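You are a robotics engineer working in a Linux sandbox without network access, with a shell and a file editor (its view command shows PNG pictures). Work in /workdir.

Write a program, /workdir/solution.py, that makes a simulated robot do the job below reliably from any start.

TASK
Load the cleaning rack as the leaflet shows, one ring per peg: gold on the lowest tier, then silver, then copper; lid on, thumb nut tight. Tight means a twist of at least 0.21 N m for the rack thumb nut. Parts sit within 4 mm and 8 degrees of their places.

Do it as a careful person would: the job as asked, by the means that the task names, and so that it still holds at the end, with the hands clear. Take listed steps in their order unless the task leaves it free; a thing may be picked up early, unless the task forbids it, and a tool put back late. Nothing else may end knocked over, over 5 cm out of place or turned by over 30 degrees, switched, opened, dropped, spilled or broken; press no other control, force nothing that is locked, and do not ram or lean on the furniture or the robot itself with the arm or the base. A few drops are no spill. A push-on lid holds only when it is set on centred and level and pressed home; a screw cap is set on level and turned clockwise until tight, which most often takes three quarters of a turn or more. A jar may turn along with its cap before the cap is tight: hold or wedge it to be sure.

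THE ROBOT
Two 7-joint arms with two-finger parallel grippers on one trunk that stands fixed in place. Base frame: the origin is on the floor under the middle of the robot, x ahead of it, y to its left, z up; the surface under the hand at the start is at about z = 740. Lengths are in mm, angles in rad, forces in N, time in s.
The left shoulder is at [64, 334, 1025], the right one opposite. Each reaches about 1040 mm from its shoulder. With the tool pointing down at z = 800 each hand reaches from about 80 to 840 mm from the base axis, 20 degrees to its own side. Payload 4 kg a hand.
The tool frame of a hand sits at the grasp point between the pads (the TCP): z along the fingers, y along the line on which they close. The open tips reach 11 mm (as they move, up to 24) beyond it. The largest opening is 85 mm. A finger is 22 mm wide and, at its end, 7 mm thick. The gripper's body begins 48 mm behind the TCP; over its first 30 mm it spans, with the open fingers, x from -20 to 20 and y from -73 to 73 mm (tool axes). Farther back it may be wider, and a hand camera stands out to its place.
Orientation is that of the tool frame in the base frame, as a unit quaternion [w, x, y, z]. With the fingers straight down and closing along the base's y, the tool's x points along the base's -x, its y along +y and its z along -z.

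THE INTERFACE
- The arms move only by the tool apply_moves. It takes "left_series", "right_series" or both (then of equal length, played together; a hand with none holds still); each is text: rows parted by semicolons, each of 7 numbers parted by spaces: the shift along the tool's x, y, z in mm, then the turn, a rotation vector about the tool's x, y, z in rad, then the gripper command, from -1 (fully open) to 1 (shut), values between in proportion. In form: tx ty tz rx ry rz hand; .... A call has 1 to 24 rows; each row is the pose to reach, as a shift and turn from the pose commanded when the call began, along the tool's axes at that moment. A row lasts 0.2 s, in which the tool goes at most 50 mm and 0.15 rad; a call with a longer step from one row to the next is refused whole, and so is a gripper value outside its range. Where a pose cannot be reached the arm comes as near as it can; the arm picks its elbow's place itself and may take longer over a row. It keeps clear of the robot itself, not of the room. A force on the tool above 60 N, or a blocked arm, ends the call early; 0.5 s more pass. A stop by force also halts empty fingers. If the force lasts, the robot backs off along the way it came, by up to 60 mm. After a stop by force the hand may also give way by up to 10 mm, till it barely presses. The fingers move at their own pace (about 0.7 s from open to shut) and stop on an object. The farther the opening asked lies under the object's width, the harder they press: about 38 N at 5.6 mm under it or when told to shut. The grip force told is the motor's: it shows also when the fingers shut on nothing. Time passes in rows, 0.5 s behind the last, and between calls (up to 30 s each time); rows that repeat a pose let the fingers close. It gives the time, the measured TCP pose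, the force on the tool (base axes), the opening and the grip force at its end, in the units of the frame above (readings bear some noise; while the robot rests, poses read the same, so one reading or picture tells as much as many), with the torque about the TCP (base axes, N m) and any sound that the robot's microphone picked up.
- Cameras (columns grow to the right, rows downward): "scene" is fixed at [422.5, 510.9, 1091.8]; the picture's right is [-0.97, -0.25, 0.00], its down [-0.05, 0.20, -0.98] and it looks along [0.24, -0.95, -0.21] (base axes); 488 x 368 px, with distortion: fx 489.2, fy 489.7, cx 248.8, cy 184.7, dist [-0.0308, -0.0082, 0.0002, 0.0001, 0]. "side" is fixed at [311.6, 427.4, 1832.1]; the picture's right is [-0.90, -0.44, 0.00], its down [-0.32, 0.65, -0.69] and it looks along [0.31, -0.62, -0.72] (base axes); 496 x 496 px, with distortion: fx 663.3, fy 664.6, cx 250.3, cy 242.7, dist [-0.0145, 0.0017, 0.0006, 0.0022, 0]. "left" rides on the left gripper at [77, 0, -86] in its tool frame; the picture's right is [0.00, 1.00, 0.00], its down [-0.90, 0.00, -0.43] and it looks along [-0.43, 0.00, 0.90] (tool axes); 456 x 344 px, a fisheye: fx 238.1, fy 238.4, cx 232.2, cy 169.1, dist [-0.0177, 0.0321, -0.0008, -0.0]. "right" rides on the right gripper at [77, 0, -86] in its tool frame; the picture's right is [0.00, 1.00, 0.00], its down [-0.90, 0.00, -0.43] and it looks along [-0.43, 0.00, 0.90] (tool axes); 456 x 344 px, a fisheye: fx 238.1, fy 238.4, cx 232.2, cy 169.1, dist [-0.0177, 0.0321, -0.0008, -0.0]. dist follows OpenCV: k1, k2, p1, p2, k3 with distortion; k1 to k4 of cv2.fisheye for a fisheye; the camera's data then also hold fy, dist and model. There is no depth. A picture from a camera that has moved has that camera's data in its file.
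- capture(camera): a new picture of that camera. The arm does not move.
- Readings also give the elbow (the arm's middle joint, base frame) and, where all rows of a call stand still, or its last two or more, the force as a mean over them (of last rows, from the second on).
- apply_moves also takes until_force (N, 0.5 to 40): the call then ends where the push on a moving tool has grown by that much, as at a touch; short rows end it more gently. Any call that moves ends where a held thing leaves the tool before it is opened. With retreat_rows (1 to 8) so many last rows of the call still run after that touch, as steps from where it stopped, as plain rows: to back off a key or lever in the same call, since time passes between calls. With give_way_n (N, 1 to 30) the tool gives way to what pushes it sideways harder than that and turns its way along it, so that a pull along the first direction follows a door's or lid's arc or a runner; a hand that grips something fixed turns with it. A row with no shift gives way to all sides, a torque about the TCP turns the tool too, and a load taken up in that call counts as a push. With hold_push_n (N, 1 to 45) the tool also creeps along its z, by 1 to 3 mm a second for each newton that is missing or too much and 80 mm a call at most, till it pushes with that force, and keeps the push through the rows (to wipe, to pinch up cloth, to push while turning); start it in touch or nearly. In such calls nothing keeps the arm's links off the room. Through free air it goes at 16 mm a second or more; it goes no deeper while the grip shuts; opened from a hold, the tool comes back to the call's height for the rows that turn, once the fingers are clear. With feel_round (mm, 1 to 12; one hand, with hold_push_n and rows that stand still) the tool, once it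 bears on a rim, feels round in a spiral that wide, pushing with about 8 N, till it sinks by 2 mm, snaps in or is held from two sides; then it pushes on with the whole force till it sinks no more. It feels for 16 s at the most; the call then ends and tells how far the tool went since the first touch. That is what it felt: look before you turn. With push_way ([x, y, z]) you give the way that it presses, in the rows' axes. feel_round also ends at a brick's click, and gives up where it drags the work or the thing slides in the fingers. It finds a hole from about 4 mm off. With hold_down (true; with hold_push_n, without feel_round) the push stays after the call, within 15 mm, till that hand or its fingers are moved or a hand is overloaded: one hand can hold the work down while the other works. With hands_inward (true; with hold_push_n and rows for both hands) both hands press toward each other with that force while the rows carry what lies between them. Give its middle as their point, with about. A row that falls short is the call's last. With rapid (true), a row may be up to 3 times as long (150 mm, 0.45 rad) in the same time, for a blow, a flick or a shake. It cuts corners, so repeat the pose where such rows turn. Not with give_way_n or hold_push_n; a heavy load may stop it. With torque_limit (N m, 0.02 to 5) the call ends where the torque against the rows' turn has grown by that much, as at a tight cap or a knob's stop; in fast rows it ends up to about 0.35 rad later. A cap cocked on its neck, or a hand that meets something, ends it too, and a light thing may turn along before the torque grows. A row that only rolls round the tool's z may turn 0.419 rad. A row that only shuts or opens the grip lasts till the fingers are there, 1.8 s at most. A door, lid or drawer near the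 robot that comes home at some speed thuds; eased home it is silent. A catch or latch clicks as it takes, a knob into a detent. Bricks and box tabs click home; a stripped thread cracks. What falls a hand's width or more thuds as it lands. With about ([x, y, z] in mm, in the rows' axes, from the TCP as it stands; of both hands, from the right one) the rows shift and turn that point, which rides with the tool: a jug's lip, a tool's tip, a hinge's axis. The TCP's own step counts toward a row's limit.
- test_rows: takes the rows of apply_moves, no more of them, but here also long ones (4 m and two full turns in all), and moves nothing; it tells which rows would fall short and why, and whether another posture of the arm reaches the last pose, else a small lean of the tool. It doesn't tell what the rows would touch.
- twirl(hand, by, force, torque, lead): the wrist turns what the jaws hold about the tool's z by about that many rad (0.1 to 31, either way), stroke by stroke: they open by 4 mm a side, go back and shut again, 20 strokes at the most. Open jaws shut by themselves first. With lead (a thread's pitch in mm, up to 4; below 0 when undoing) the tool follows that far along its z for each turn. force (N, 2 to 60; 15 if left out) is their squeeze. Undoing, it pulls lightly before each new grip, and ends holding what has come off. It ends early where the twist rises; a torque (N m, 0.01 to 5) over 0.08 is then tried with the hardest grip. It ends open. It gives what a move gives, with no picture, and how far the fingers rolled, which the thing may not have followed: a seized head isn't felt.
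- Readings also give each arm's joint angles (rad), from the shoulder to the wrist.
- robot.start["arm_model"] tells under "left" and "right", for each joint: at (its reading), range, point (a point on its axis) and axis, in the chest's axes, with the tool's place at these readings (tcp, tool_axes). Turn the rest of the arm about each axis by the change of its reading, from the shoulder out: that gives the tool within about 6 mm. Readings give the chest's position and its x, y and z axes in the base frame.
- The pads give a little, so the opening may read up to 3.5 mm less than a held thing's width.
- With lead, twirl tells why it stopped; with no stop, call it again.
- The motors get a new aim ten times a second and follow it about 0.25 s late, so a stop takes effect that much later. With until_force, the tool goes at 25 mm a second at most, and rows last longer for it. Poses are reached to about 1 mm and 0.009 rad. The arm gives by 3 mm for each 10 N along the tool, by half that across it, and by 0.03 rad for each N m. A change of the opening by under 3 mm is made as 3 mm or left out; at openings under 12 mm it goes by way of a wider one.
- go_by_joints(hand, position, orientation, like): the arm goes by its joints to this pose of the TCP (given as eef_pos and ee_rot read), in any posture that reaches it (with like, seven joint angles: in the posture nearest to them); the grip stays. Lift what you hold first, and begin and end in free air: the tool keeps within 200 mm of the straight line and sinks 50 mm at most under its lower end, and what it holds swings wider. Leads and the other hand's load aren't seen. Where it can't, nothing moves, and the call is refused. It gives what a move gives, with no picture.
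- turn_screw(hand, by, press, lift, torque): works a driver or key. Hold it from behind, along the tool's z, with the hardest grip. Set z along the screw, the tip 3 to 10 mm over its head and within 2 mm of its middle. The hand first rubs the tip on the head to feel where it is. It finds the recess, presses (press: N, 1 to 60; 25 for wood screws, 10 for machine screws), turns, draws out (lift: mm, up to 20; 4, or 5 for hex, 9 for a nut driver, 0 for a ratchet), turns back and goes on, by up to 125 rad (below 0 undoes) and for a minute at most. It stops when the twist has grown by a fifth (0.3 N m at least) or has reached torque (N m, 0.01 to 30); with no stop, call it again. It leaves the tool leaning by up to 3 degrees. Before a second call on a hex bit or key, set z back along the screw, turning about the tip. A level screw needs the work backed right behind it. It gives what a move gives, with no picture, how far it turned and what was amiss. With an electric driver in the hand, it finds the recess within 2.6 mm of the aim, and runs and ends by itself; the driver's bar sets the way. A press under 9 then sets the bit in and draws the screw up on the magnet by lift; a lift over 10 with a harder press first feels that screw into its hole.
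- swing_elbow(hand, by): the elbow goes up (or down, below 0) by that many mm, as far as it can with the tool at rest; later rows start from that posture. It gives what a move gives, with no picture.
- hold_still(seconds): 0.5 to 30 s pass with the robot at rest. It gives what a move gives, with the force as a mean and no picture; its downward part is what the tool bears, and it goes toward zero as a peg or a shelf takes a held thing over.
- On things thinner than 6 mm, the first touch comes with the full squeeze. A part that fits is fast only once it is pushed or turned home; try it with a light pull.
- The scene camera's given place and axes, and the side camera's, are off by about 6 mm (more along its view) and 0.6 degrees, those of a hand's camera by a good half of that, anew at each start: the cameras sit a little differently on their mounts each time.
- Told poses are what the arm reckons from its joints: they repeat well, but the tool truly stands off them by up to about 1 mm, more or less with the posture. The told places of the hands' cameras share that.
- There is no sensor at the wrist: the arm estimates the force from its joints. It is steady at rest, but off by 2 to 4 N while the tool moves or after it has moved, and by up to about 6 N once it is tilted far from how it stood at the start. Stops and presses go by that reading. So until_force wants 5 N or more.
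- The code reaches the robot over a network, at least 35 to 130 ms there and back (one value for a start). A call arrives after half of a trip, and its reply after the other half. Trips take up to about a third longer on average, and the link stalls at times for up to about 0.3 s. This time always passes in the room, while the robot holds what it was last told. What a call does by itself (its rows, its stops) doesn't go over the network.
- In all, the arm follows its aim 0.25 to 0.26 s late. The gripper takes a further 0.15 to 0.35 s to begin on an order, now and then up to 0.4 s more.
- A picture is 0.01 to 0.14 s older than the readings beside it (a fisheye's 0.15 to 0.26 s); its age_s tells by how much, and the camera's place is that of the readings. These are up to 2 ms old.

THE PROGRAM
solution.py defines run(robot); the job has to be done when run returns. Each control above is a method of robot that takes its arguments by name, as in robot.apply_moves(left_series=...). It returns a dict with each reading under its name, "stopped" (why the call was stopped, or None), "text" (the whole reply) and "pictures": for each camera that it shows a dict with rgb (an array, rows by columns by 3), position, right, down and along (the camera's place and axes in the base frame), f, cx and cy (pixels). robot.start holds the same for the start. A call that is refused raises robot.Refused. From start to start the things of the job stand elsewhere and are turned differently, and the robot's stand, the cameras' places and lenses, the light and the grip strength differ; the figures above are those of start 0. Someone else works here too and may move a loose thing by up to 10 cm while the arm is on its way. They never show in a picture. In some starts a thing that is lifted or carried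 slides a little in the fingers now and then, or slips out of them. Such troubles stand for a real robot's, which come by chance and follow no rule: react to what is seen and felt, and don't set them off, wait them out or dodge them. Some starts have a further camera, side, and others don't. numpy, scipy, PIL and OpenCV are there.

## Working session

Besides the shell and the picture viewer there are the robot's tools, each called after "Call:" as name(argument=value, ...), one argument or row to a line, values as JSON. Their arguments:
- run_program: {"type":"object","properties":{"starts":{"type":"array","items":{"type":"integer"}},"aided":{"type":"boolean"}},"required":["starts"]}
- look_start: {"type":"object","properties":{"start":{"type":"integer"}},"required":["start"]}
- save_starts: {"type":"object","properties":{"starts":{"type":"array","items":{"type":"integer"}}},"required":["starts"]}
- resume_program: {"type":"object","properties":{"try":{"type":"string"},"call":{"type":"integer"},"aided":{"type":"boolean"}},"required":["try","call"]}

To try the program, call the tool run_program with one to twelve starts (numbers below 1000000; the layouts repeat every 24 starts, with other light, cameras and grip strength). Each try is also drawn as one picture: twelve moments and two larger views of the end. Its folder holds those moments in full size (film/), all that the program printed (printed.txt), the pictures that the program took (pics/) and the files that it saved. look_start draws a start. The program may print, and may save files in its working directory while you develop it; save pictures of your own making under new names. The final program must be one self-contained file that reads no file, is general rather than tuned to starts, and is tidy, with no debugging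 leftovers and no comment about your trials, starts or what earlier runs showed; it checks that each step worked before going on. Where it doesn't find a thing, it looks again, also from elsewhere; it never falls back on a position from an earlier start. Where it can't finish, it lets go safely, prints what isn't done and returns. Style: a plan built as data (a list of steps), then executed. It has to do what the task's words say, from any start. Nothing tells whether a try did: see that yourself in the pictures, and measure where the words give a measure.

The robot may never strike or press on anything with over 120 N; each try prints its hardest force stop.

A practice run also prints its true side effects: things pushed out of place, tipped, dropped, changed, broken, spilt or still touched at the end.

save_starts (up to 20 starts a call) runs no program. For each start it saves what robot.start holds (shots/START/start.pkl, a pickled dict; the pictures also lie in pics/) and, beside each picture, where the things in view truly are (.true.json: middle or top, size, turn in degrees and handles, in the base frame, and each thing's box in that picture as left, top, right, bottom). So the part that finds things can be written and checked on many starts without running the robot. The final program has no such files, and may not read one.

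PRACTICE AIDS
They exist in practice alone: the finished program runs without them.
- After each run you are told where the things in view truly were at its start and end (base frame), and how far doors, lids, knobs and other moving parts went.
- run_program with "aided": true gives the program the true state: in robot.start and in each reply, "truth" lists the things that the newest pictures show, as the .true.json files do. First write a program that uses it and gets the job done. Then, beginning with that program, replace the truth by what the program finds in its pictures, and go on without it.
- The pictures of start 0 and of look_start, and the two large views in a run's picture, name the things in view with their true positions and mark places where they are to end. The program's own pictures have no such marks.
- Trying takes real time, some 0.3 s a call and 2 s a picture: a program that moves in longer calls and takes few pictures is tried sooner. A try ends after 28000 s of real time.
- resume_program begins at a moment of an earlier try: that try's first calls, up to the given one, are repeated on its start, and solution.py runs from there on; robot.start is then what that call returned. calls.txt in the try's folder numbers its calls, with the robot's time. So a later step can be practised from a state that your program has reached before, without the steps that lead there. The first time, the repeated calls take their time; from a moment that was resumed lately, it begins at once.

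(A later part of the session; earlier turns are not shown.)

View /workdir/view/m.png

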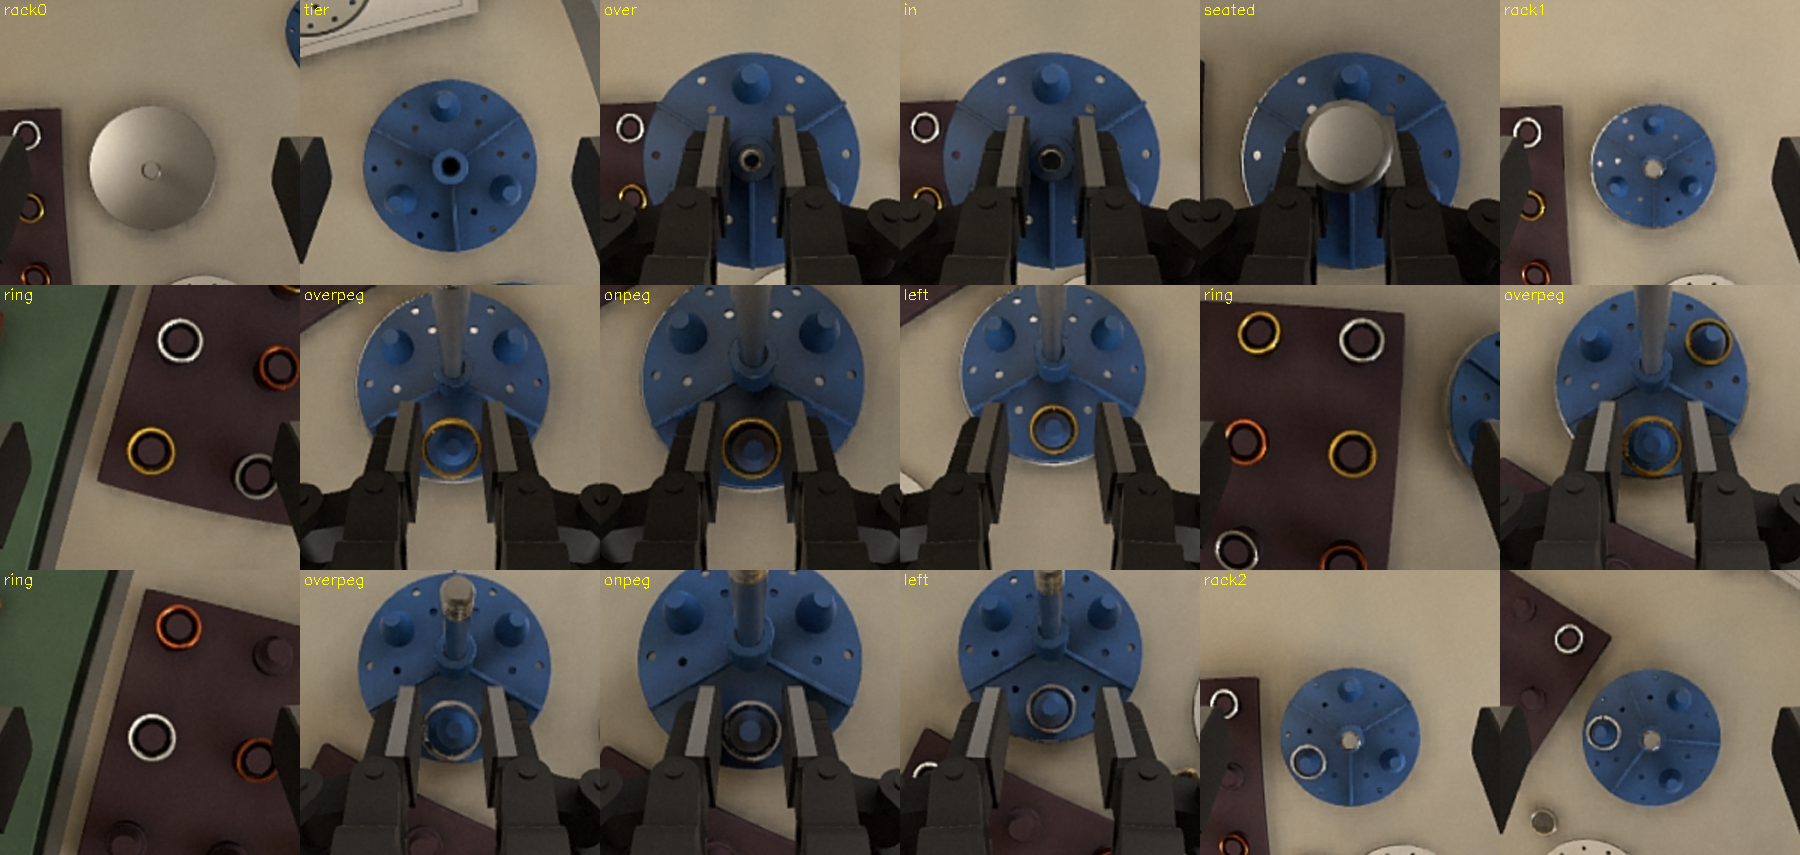

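```bash
cd /workdir && ls && cat src/a_head.py src/b_view.py
```

```text
pics
runs
shots
solution.py
src
start0
tools
view
import numpy as np
import cv2
from scipy.optimize import least_squares
from scipy.spatial.transform import Rotation

TABLE = 740.0
TIER_RADIUS, TIER_HEIGHT, PLATE = 45.8, 31.0, 3.0
HUB_RADIUS, BORE_RADIUS = 8.0, 4.15
PEG_ORBIT, PEG_HEIGHT = 31.0, 22.5
LID_HEIGHT = 17.0
BASE_RADIUS, BASE_HEIGHT, ROD_RADIUS, ROD_HEIGHT = 48.0, 12.0, 3.5, 134.0
NUT_RADIUS, NUT_HEIGHT, NUT_BORE = 14.6, 18.0, 3.9
RING_RADIUS, RING_BORE, RING_HEIGHT = 11.0, 8.9, 8.0
PAD_HEIGHT, POST_HEIGHT = 8.0, 16.0
TIER_HOLES = [(r, s * a + 120 * k) for r, a in ((27.0, 38.0), (40.0, 32.0)) for s in (-1, 1) for k in range(3)]
LID_HOLES = [(22.0, 60 * k) for k in range(6)] + [(38.0, 15 + 30 * k) for k in range(12)]
CAMERA = np.array([77.0, 0.0, -86.0])
UP = np.array([0.0, 0.0, 1.0])


def turn(vector):
    return Rotation.from_rotvec(vector).as_matrix()


def turn_between(a, b):
    """Rotation vector, in a's axes, that takes attitude a to attitude b."""
    return Rotation.from_matrix(a.T @ b).as_rotvec()


def attitude(heading, lean):
    """Fingers lean from straight down toward the heading, with the camera on top (degrees)."""
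    return turn(np.radians(heading) * UP) @ turn([0, -np.radians(lean), 0]) @ np.diag([1.0, -1.0, -1.0])


def spoke(degrees):
    a = np.radians(degrees)
    return np.stack([np.cos(a), np.sin(a), np.zeros_like(a)], -1)


def bearing(vector):
    return np.degrees(np.arctan2(vector[1], vector[0]))


def wrap(angle, period=360.0):
    return (angle + period / 2) % period - period / 2


def at(point, z):
    return np.array([point[0], point[1], z], float)


def apart(a, b):
    return float(np.hypot(a[0] - b[0], a[1] - b[1]))


def tip_reach(opening):
    """How far the fingertips stand beyond the TCP."""
    return np.sqrt(57.15 ** 2 - (opening / 2 - 5) ** 2) - 32.6


class View:
    """A picture of the hand's fisheye camera, with its mount error taken out."""

    def __init__(self, picture, opening, mount):
        self.rgb = picture['rgb'].astype(np.float32)
        self.blue = self.rgb[..., 2] - self.rgb[..., 0]
        self.grey = self.rgb.mean(2)
        self.focal = np.array([picture['f'], picture.get('fy', picture['f'])])
        self.middle = np.array([picture['cx'], picture['cy']])
        self.dist = np.r_[picture['dist'][3::-1], 1.0]
        self.told_place = np.array(picture['position'], float)
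        u, _, vt = np.linalg.svd(np.array([picture[k] for k in ('right', 'down', 'along')]).T)
        self.told_axes = u @ vt
        self.remount(mount)
        self.clear = self._unhidden(opening)

    def remount(self, mount):
        self.place = self.told_place + self.told_axes @ mount[:3]
        self.axes = self.told_axes @ turn(mount[3:])
        return self

    def pixel(self, points):
        q = (np.asarray(points, float) - self.place) @ self.axes
        side = np.hypot(q[..., 0], q[..., 1]) + 1e-9
        angle = np.arctan2(side, q[..., 2])
        return q[..., :2] * (angle * np.polyval(self.dist, angle ** 2) / side)[..., None] * self.focal + self.middle

    def _unhidden(self, opening):
        """Mask of the pixels that neither the gripper nor the lens rim covers."""
        tool = self.told_axes @ np.array([[0, 1, 0], [-0.902, 0, -0.431], [-0.431, 0, 0.902]])
        tcp = self.told_place - tool @ CAMERA
        half, tip = opening / 2, tip_reach(opening)
        hulls = [[(x, y, z) for x in (-20, 20) for y in (-30, 0, 30) for z in (-52, -100)]]
        for s in (-1, 1):
            hulls.append([(x, s * y, z) for x in (-11, 11) for y, z in
                          ((half, tip), (half + 8, tip), (half, tip - 40), (half + 15, tip - 40))])
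            hulls.append([(x, s * y, z) for x in (-19, 19) for y, z in
                          ((half + 1, tip - 40), (half + 25, tip - 43), (6, -70), (62, -70))])
        hidden = np.zeros(self.grey.shape, np.uint8)
        for hull in hulls:
            cv2.fillConvexPoly(hidden, cv2.convexHull(self.pixel(tcp + np.array(hull) @ tool.T).astype(np.int32)), 1)
        rows, columns = np.indices(hidden.shape)
        hidden[np.hypot(columns - self.middle[0], rows - self.middle[1]) > 1.08 * self.focal[0]] = 1
        return 1.0 - cv2.dilate(hidden, np.ones((5, 5), np.uint8)).astype(np.float32)

    def sample(self, image, points):
        """Values of the image at a 2D array of points, and which of them are in sight."""
        uv = self.pixel(points).astype(np.float32)
        return (cv2.remap(image, uv, None, cv2.INTER_CUBIC, borderMode=cv2.BORDER_REPLICATE),
                cv2.remap(self.clear, uv, None, cv2.INTER_LINEAR) > 0.99)

    def grain(self, point):
        """Size of a pixel at that point."""
        return np.linalg.norm(point - self.place) / self.focal[0]

    def slide(self, point, z):
        """The point at height z on the line of sight through the given point."""
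        return self.place + (point - self.place) * (z - self.place[2]) / (point[2] - self.place[2])


def level_grid(centre, half, step):
    line = np.arange(-half, half + step / 2, step)
    x, y = np.meshgrid(line, line)
    return np.asarray(centre) + np.stack([x, y, np.zeros_like(x)], -1)


def find_circles(view, image, centre, reach, radii, count=1):
    """Level circles near the centre, best first, as (middle, share of the outline that is an edge)."""
    step = min(0.8 * view.grain(centre), max(radii) / 8)
    grid = level_grid(centre, reach + max(radii) + 3 * step, step)
    plan, seen = view.sample(image, grid)
    plan = cv2.GaussianBlur(plan, (0, 0), 0.8)
    gx, gy = (np.atleast_3d(cv2.Sobel(plan, -1, *way, scale=1 / 8)) for way in ((1, 0), (0, 1)))
    seen = cv2.erode(seen.astype(np.float32), np.ones((3, 3)))
    weight = seen / ((gx * gx + gy * gy).mean(2) + 1.5 ** 2)
    offsets = level_grid(np.zeros(3), (int(max(radii) / step) + 2) * step, step)
    distance, angle = np.hypot(offsets[..., 0], offsets[..., 1]), np.arctan2(offsets[..., 1], offsets[..., 0])
    band = sum(np.exp(-((distance - r) / step) ** 2) / r for r in radii).astype(np.float32)
    band /= band.sum()

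    def gather(field, kernel):
        return cv2.filter2D(field, -1, kernel.astype(np.float32), borderType=cv2.BORDER_CONSTANT)

    score = (gather((gx * gx - gy * gy).mean(2) * weight, band * np.cos(2 * angle))
             + gather((2 * gx * gy).mean(2) * weight, band * np.sin(2 * angle))) / np.maximum(gather(seen, band), 0.6)
    score[np.hypot(grid[..., 0] - centre[0], grid[..., 1] - centre[1]) > reach] = -1
    found = []
    for _ in range(count):
        best = np.unravel_index(score.argmax(), score.shape)
        found.append((grid[best], float(score[best])))
        cv2.circle(score, best[::-1], int(1.5 * max(radii) / step), -1, -1)
    return found


def fit_circle(view, image, centre, radii, reach=2.0):
    """Refines a level circle; gives its middle, how much larger it is, and the share of the outline that fits."""
    grain = view.grain(centre)
    ways = spoke(np.arange(0.0, 360.0, 4.0))
    terms = np.c_[ways[:, :2], np.ones(len(ways))]
    grown = 0.0
    for window in (max(reach, 2 * grain), 2 * grain, 1.5 * grain):
        offsets = np.linspace(-window, window, 33)
        strength, seen = 0.0, True
        for radius in radii:
            points = centre + (radius + grown + offsets)[None, :, None] * ways[:, None]
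            (outer, a), (inner, b) = (view.sample(image, points + s * grain * ways[:, None]) for s in (0.6, -0.6))
            strength = strength + np.linalg.norm(np.atleast_3d(outer - inner), axis=2)
            seen = seen & (a & b).all(1)
        peak = strength.argmax(1)
        good = seen & (peak > 0) & (peak < len(offsets) - 1) & (strength.max(1) > 4)
        if good.sum() < 12:
            return centre, grown, 0.0
        trust = good * np.sqrt(np.minimum(strength.max(1) / np.median(strength.max(1)[good]), 1.5))
        miss = offsets[peak]
        for scale in (4.0, 2.0, 1.0, 0.7, 0.5, 0.5):
            w = trust / np.sqrt(1 + (miss / (scale * grain)) ** 4)
            shift = np.linalg.lstsq(np.r_[terms * w[:, None], 0.1 * np.eye(3)], np.r_[offsets[peak] * w, 0, 0, 0], None)[0]
            miss = offsets[peak] - terms @ shift
        centre, grown = centre + at(shift, 0), grown + shift[2]
    return centre, grown, float((good & (np.abs(miss) < 0.6 * grain)).sum() / max(seen.sum(), 0.5 * len(ways)))


def match_holes(view, image, centre, holes, period):
    """Turn (degrees) at which the drain holes fit best, and how clearly they show there."""
    angles = np.arange(0.0, period, 0.5)
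    spots = np.stack([centre + r * spoke(angles + a) for r, a in holes], 1)
    around = 2.0 + 1.2 * view.grain(centre)
    value, seen = view.sample(image, spots)
    rim = np.stack([view.sample(image, spots + around * spoke(a))[0] for a in range(0, 360, 45)])
    dip = np.sort(rim, 0)[1] - value
    score = (np.clip(dip / (np.abs(dip) + 8), 0, 1) * seen).sum(1) / np.maximum(seen.sum(1), len(holes) / 2)
    best = angles[score.argmax()]
    near = np.maximum(score - 0.6 * score.max(), 0) * (np.abs(wrap(angles - best, period)) < 5)
    return best + (near @ wrap(angles - best, period)) / (near.sum() + 1e-9), float(score.max())


def tint(view, centre, inner, outer):
    """Median colour of a level band round the centre, or None if it is hidden."""
    values, seen = view.sample(view.rgb, centre + np.linspace(inner, outer, 6)[:, None, None] * spoke(np.arange(0, 360, 6.0)))
    return np.median(values[seen], 0) if seen.mean() > 0.25 else None
```

```bash
cd /workdir && cat tools/ex4_lib.py tools/ex5.py; cat tools/show.sh; cat tools/mont.py; cat tools/summ.py
```

```text
import pickle, sys
np.set_printoptions(precision=2, suppress=True, linewidth=200)
SHOULDER = np.array([62., -334, 1025])
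def radial(p): return bearing(np.array(p) - SHOULDER)
class Arm:
    def __init__(s, robot, side='right'):
        s.robot, s.side = robot, side
        s.grip = -1.0; s.log = []; s.mount = np.zeros(6)
        s.take(robot.start); s.truth = robot.start.get('truth')
    def take(s, r):
        s.last = r
        s.p = np.array(r[s.side + '_eef_pos'], float)
        w, x, y, z = r[s.side + '_ee_rot']
        s.R = Rotation.from_quat([x, y, z, w]).as_matrix()
        s.f = np.array(r[s.side + '_contact_force'], float)
        s.m = np.array(r[s.side + '_moment'], float)
        s.w = r[s.side + '_gripper_width']; s.q = np.array(r[s.side + '_joint angles'])
        return r
    def rows(s, p, R, grip, step=40, turn=0.13, hold=0):
        d = s.R.T @ (np.asarray(p, float) - s.p); w = turn_between(s.R, R)
        n = max(1, int(np.ceil(max(np.linalg.norm(d) / step, np.linalg.norm(w) / turn))))
        return [np.r_[d * k / n, w * k / n, grip] for k in list(range(1, n + 1)) + [n] * hold]
    def send(s, rows, **kw):
        txt = '; '.join(' '.join('%.4f' % v for v in r) for r in rows)
        return s.take(s.robot.apply_moves(**{s.side + '_series': txt}, **kw))
    def go(s, p=None, R=None, opening=None, step=40, hold=0, tag=None, **kw):
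        p = s.p if p is None else p; R = s.R if R is None else R
        if opening is not None: s.grip = 1 - 2 * opening / 85
        t = s.last['clock']
        while True:
            rows = s.rows(p, R, s.grip, step, hold=hold)
            r = s.send(rows[:24], **kw)
            if len(rows) <= 24 or r['stopped']: break
        if tag: s.say(tag, 'dt %.1f n %d err' % (r['clock'] - t, len(rows)), s.p - p, np.degrees(turn_between(R, s.R)))
        return r
    def say(s, tag, *a):
        r = s.last
        extra = [l for l in r['text'].split('\n') if not l.startswith(('left', 'right_', 'chest', 'clock', 'right joints', 'truth'))]
        print('%-8s' % tag, *a, 'p', s.p, 'f', s.f, 'w', s.w, r['right_gripper_force'], r['stopped'] or '', extra or '')
    def look(s, tag=''):
        r = s.robot.capture(camera=s.side)
        pic = r['pictures'][s.side]; s.truth = r.get('truth')
        s.log.append(dict(tag=tag, pic=pic, p=s.p.copy(), R=s.R.copy(), w=s.w, truth=s.truth, mount=s.mount.copy())); s.save()
        return View(pic, s.w, s.mount)
    def cam_to(s, C, heading, lean, **kw):
        R = attitude(heading, lean)
        return s.go(np.array(C, float) - R @ CAMERA, R, **kw)
    def save(s): pickle.dump(s.log, open('log.pkl', 'wb'))
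    def flip(s):
        s.go([520, -420, 1000], attitude(-90, 0)); s.go([520, -420, 1000], attitude(0, 0))
    def get(s, name, near=None):
        T = [t for t in s.truth if name in t['name']]
        if near is not None: T.sort(key=lambda t: apart(t['centre'], near))
        return np.array(T[0]['centre']), T[0]
    def tell(s, name, near=None):
        t = s.get(name, near)[1]; print('    truth', t['name'], t['centre'], 'yaw', t['yaw'], 'tilt', t['tilt'], t['foot_top_z'])

def measure(v, image, guess, radii, reach=12):
    c, s = find_circles(v, image, guess, reach, radii)[0]
    return (*fit_circle(v, image, c, radii), s)

def calibrate(A, c):
    obs = []
    for dh, lean, dist in ((0, 40, 300), (0, 40, 180), (60, 40, 180), (-60, 40, 180), (0, 15, 200)):
        A.cam_to(at(c, 740 + dist), radial(c) + dh, lean, hold=2); v = A.look('cal')
        p = measure(v, v.blue, at(c, 741.5), [TIER_RADIUS], 20)[0]
        a, q = match_holes(v, v.blue, p, TIER_HOLES, 120)
        obs.append((v, v.pixel(p), p))
    def res(x):
        return np.concatenate([(v.remount(x[:6]).pixel(at(x[6:8], 741.5)) - uv) * v.grain(p) / 0.3 for v, uv, p in obs] + [x[:3] / 2.5, x[3:6] / 0.005])
    r = least_squares(res, np.r_[np.zeros(6), c[:2]], x_scale=[1, 1, 1, .01, .01, .01, 1, 1])
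    A.mount = r.x[:6]; print('mount', r.x[:3], np.degrees(r.x[3:6]), r.x[6:], r.fun[:10] * 0.3)
def corner(opening): return np.array([-11.0, 0, tip_reach(opening)])

def run(robot):
    sys.stdout = open('out.txt', 'w', buffering=1)
    A = Arm(robot); A.flip()
    A.cam_to([660, -400, 1110], 0, 25, hold=2); A.look('survey'); T0 = A.truth + robot.start['truth']
    tier = A.get('tier', [500, -500])[0]; st = A.get('stand')[0]
    calibrate(A, tier)
    def high(): A.go(at(A.p, max(A.p[2], 935)))
    def hover(c, z, h=None, lean=40, tag=''):
        h = radial(c) if h is None else h
        R = attitude(h, lean); p = at(c, z) - R @ CAMERA
        if apart(p, A.p) > 25: high(); A.go(at(p, max(p[2], 935)), R)
        A.go(p, R, hold=2); return A.look(tag)
    def rod_look(level):
        nonlocal st
        for k in range(3):
            v = hover(st, 1025, tag='rack%d' % level); s2 = A.get('stand')[0]
            if apart(s2, st) < 3: break
            st = s2
        if level == 0: c = measure(v, v.rgb, at(st, 751.5), [BASE_RADIUS]); yaw = None
        else:
            c = measure(v, v.blue, at(st, 753.5 + 31 * (level - 1)), [TIER_RADIUS]); yaw = match_holes(v, v.blue, c[0], TIER_HOLES, 120)
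        tip = measure(v, v.rgb, at(c[0], 873), [3.3], 2)
        print('rack', level, c, yaw, 'tip', tip); A.tell('stand')
        return (c[0] if level == 0 else tip[0]), (yaw[0] if yaw else None), c[0]
    def pick(c, zc, w, h, lean=40, off=0):
        R = attitude(h, lean); k = corner(w) + R.T @ (off * spoke(h))
        A.go(at(c, zc + 35) - R @ k, R, w + 14, hold=3)
        A.go(at(c, zc) - R @ k, R, step=12, hold=1, tag='down')
        A.go(opening=0, hold=1, tag='shut')
    def thread(name, c, level, h, rod):
        R = attitude(radial(rod), 40); lid = name == 'lid'
        pick(c, 746 if lid else 754, 16, h); held = A.R.T @ (at(c, 740) - A.p)
        high(); A.go(at(rod, 890) - R @ held, R); A.go(at(rod, 879) - R @ held, R, hold=2, tag='over')
        v = A.look('over'); g = A.p + A.R @ held
        rim = measure(v, v.rgb if lid else v.blue, g + 1.5 * UP, [TIER_RADIUS], 5); print('rim', rim, 'off', rim[0] - rod)
        A.go(A.p + at(rod - rim[0], -14), R, step=1, until_force=6, tag='enter'); A.look('in')
        if A.last['stopped']:
            A.send([[0, 0, 0, 0, 0, 0, 1]] * 2, hold_push_n=8, feel_round=4, push_way=(A.R.T @ -UP).tolist()); A.say('feel'); print(A.last['text'][:400])
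        z = 752 + 31 * level; g = A.p + A.R @ held
        A.go(A.p + [0, 0, z - 4 - g[2]], R, step=5, until_force=8, tag='slide'); print('bottom', A.p + A.R @ held); A.look('seated'); A.tell(name, rod); A.tell('stand')
        A.go(opening=30, hold=1); A.go(A.p - 50 * A.R[:, 2]); high(); A.go(opening=85)
    def ring(name, level, centre, a):
        c = [np.array(t['centre']) for t in T0 if name in t['name'] and not any(apart(t['centre'], u) < 5 for u in used)][0]; used.append(c)
        v = hover(c, 935, tag='ring'); r = measure(v, v.rgb, at(c, 763.5), [RING_BORE, RING_RADIUS], 6); print('ring', c, r); c = r[0]
        pick(c, 757, 22, radial(c)); held = A.R.T @ (at(c, 756) - A.p); high(); A.tell(name, c)
        h = a + 180; R = attitude(h, 40); z = 755 + 31 * level; peg = centre + PEG_ORBIT * spoke(a)
        A.go(at(peg - 25 * spoke(h), 905) - R @ held, R); A.go(at(peg - 10 * spoke(h), z + 30) - R @ held, R);  A.go(at(peg, z + 26) - R @ held, R, hold=2, tag='overpeg'); v = A.look('overpeg')
        g = A.p + A.R @ held; r = measure(v, v.rgb, g + 7.5 * UP, [RING_BORE, RING_RADIUS], 4)
        t = measure(v, v.blue, at(centre, z - 1.5), [TIER_RADIUS], 5); y = match_holes(v, v.blue, t[0], TIER_HOLES, 120)
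        peg = t[0] + PEG_ORBIT * spoke(a + wrap(y[0] - a, 120)); print('held', r[0] - g, r[1:], 'tier', t, y, wrap(y[0] - a, 120))
        A.go(A.p + at(peg - r[0], -24.5), R, step=3, until_force=7, hold=1, tag='onpeg'); A.look('onpeg')
        A.go(opening=31, hold=1); A.go(A.p + 30 * UP - 10 * spoke(h), hold=2); A.look('left'); A.tell(name, peg); A.go(A.p + 40 * UP - 30 * spoke(h)); high(); A.go(opening=85)
    def spin(centre, level, h0, h1):
        hover(centre, 1030, h0); pick(centre, 752 + 31 * level + 16, 16, h0)
        k = A.R.T @ (at(centre, A.p[2]) - A.p); n = int(abs(h1 - h0) / 7) + 1
        rows = [np.r_[A.R.T @ (at(centre, A.p[2]) - attitude(h, 40) @ k - A.p), turn_between(A.R, attitude(h, 40)), 1] for h in np.linspace(h0, h1, n + 1)[1:]]
        A.send(rows); A.say('spin'); A.tell('stand'); A.go(opening=30, hold=1); A.go(A.p - 50 * A.R[:, 2]); high(); A.go(opening=85)
    used = []; tiers = sorted({tuple(t['centre']) for t in T0 if 'tier' in t['name']}, reverse=True)
    for level, name in enumerate(('gold', 'silver', 'copper')):
        rod, _, _ = rod_look(level); c = np.array(tiers[level])
        v = hover(c, 935, tag='tier'); c = measure(v, v.blue, at(c, 741.5), [TIER_RADIUS])[0]; yaw = match_holes(v, v.blue, c, TIER_HOLES, 120)[0]
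        dh = wrap(yaw - radial(c), 120); print('dh', dh)
        thread('tier', c, level, radial(c) + dh, rod)
        rod, yaw, centre = rod_look(level + 1); b = radial(rod) + 180
        a = b + 60 + wrap(yaw - b - 60, 120)
        ring(name, level, centre, a); ring(name, level, centre, a - 120)
        rod, yaw, centre = rod_look(level + 1)
        spin(centre, level, radial(rod) + 60, radial(rod) - 60)
        rod, yaw, centre = rod_look(level + 1); ring(name, level, centre, b + 60 + wrap(yaw - b - 60, 120))
    rod, _, _ = rod_look(3)
    c = [np.array(t['centre']) for t in T0 if 'lid' in t['name']][0]
    v = hover(c, 935, tag='lid'); r = measure(v, v.rgb, at(c, 742), [TIER_RADIUS]); print('lid', r, match_holes(v, v.grey, r[0], LID_HOLES, 60))
    thread('lid', r[0], 3, radial(c), rod)
    hover(rod, 1025, tag='done'); print('mount', A.mount.tolist())
sed 's/np.float64//g; s/array//g' $1 | sed -E 's/([0-9]\.[0-9]{2})[0-9]+/\1/g; s/ +/ /g; s/stopped in row ([0-9]+) \(right hand\): the force on the tool changed.*/FORCE \1/' | cut -c1-220
import sys, cv2, numpy as np
def mont(ims, cols, scale=1, out='view/m.png', labels=None):
    ims=[cv2.resize(i,None,fx=scale,fy=scale,interpolation=cv2.INTER_CUBIC) if scale!=1 else i.copy() for i in ims]
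    h=max(i.shape[0] for i in ims); w=max(i.shape[1] for i in ims)
    rows=(len(ims)+cols-1)//cols
    W=np.zeros((rows*h,cols*w,3),np.uint8)
    for k,i in enumerate(ims):
        if i.ndim==2: i=np.dstack([i]*3)
        i=np.ascontiguousarray(i)
        if labels: cv2.putText(i,str(labels[k]),(3,14),0,0.5,(255,255,0),1)
        W[(k//cols)*h:(k//cols)*h+i.shape[0],(k%cols)*w:(k%cols)*w+i.shape[1]]=i
    cv2.imwrite(out,W[:,:,::-1])
import pickle, json, glob, numpy as np
for i in range(24):
    s=pickle.load(open(f'shots/{i}/start.pkl','rb'))
    th={}
    for f in glob.glob(f'shots/{i}/pics/*.true.json'):
        for t in json.load(open(f))['things']:
            th[(t['name'],tuple(t['centre']))]=t
    g=lambda n:[ (int(t['centre'][0]),int(t['centre'][1])) for t in th.values() if n in t['name']]
    odd=[(t['name'],t['centre'],t['tilt']) for t in th.values() if 'ring' in t['name'] and (t['centre'][2]!=760 or t['tilt'])]
    print(i,'side' in s['pictures'],'R',[int(x) for x in s['right_eef_pos']],'L',[int(x) for x in s['left_eef_pos']],'st',g('stand'),'ti',g('tier'),'lid',g('lid'),'nut',g('nut'),'g',g('gold')[:1],len(g('ring')),odd, [t['foot_top_z'][0] for t in th.values() if 'stand' in t['name']])
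```

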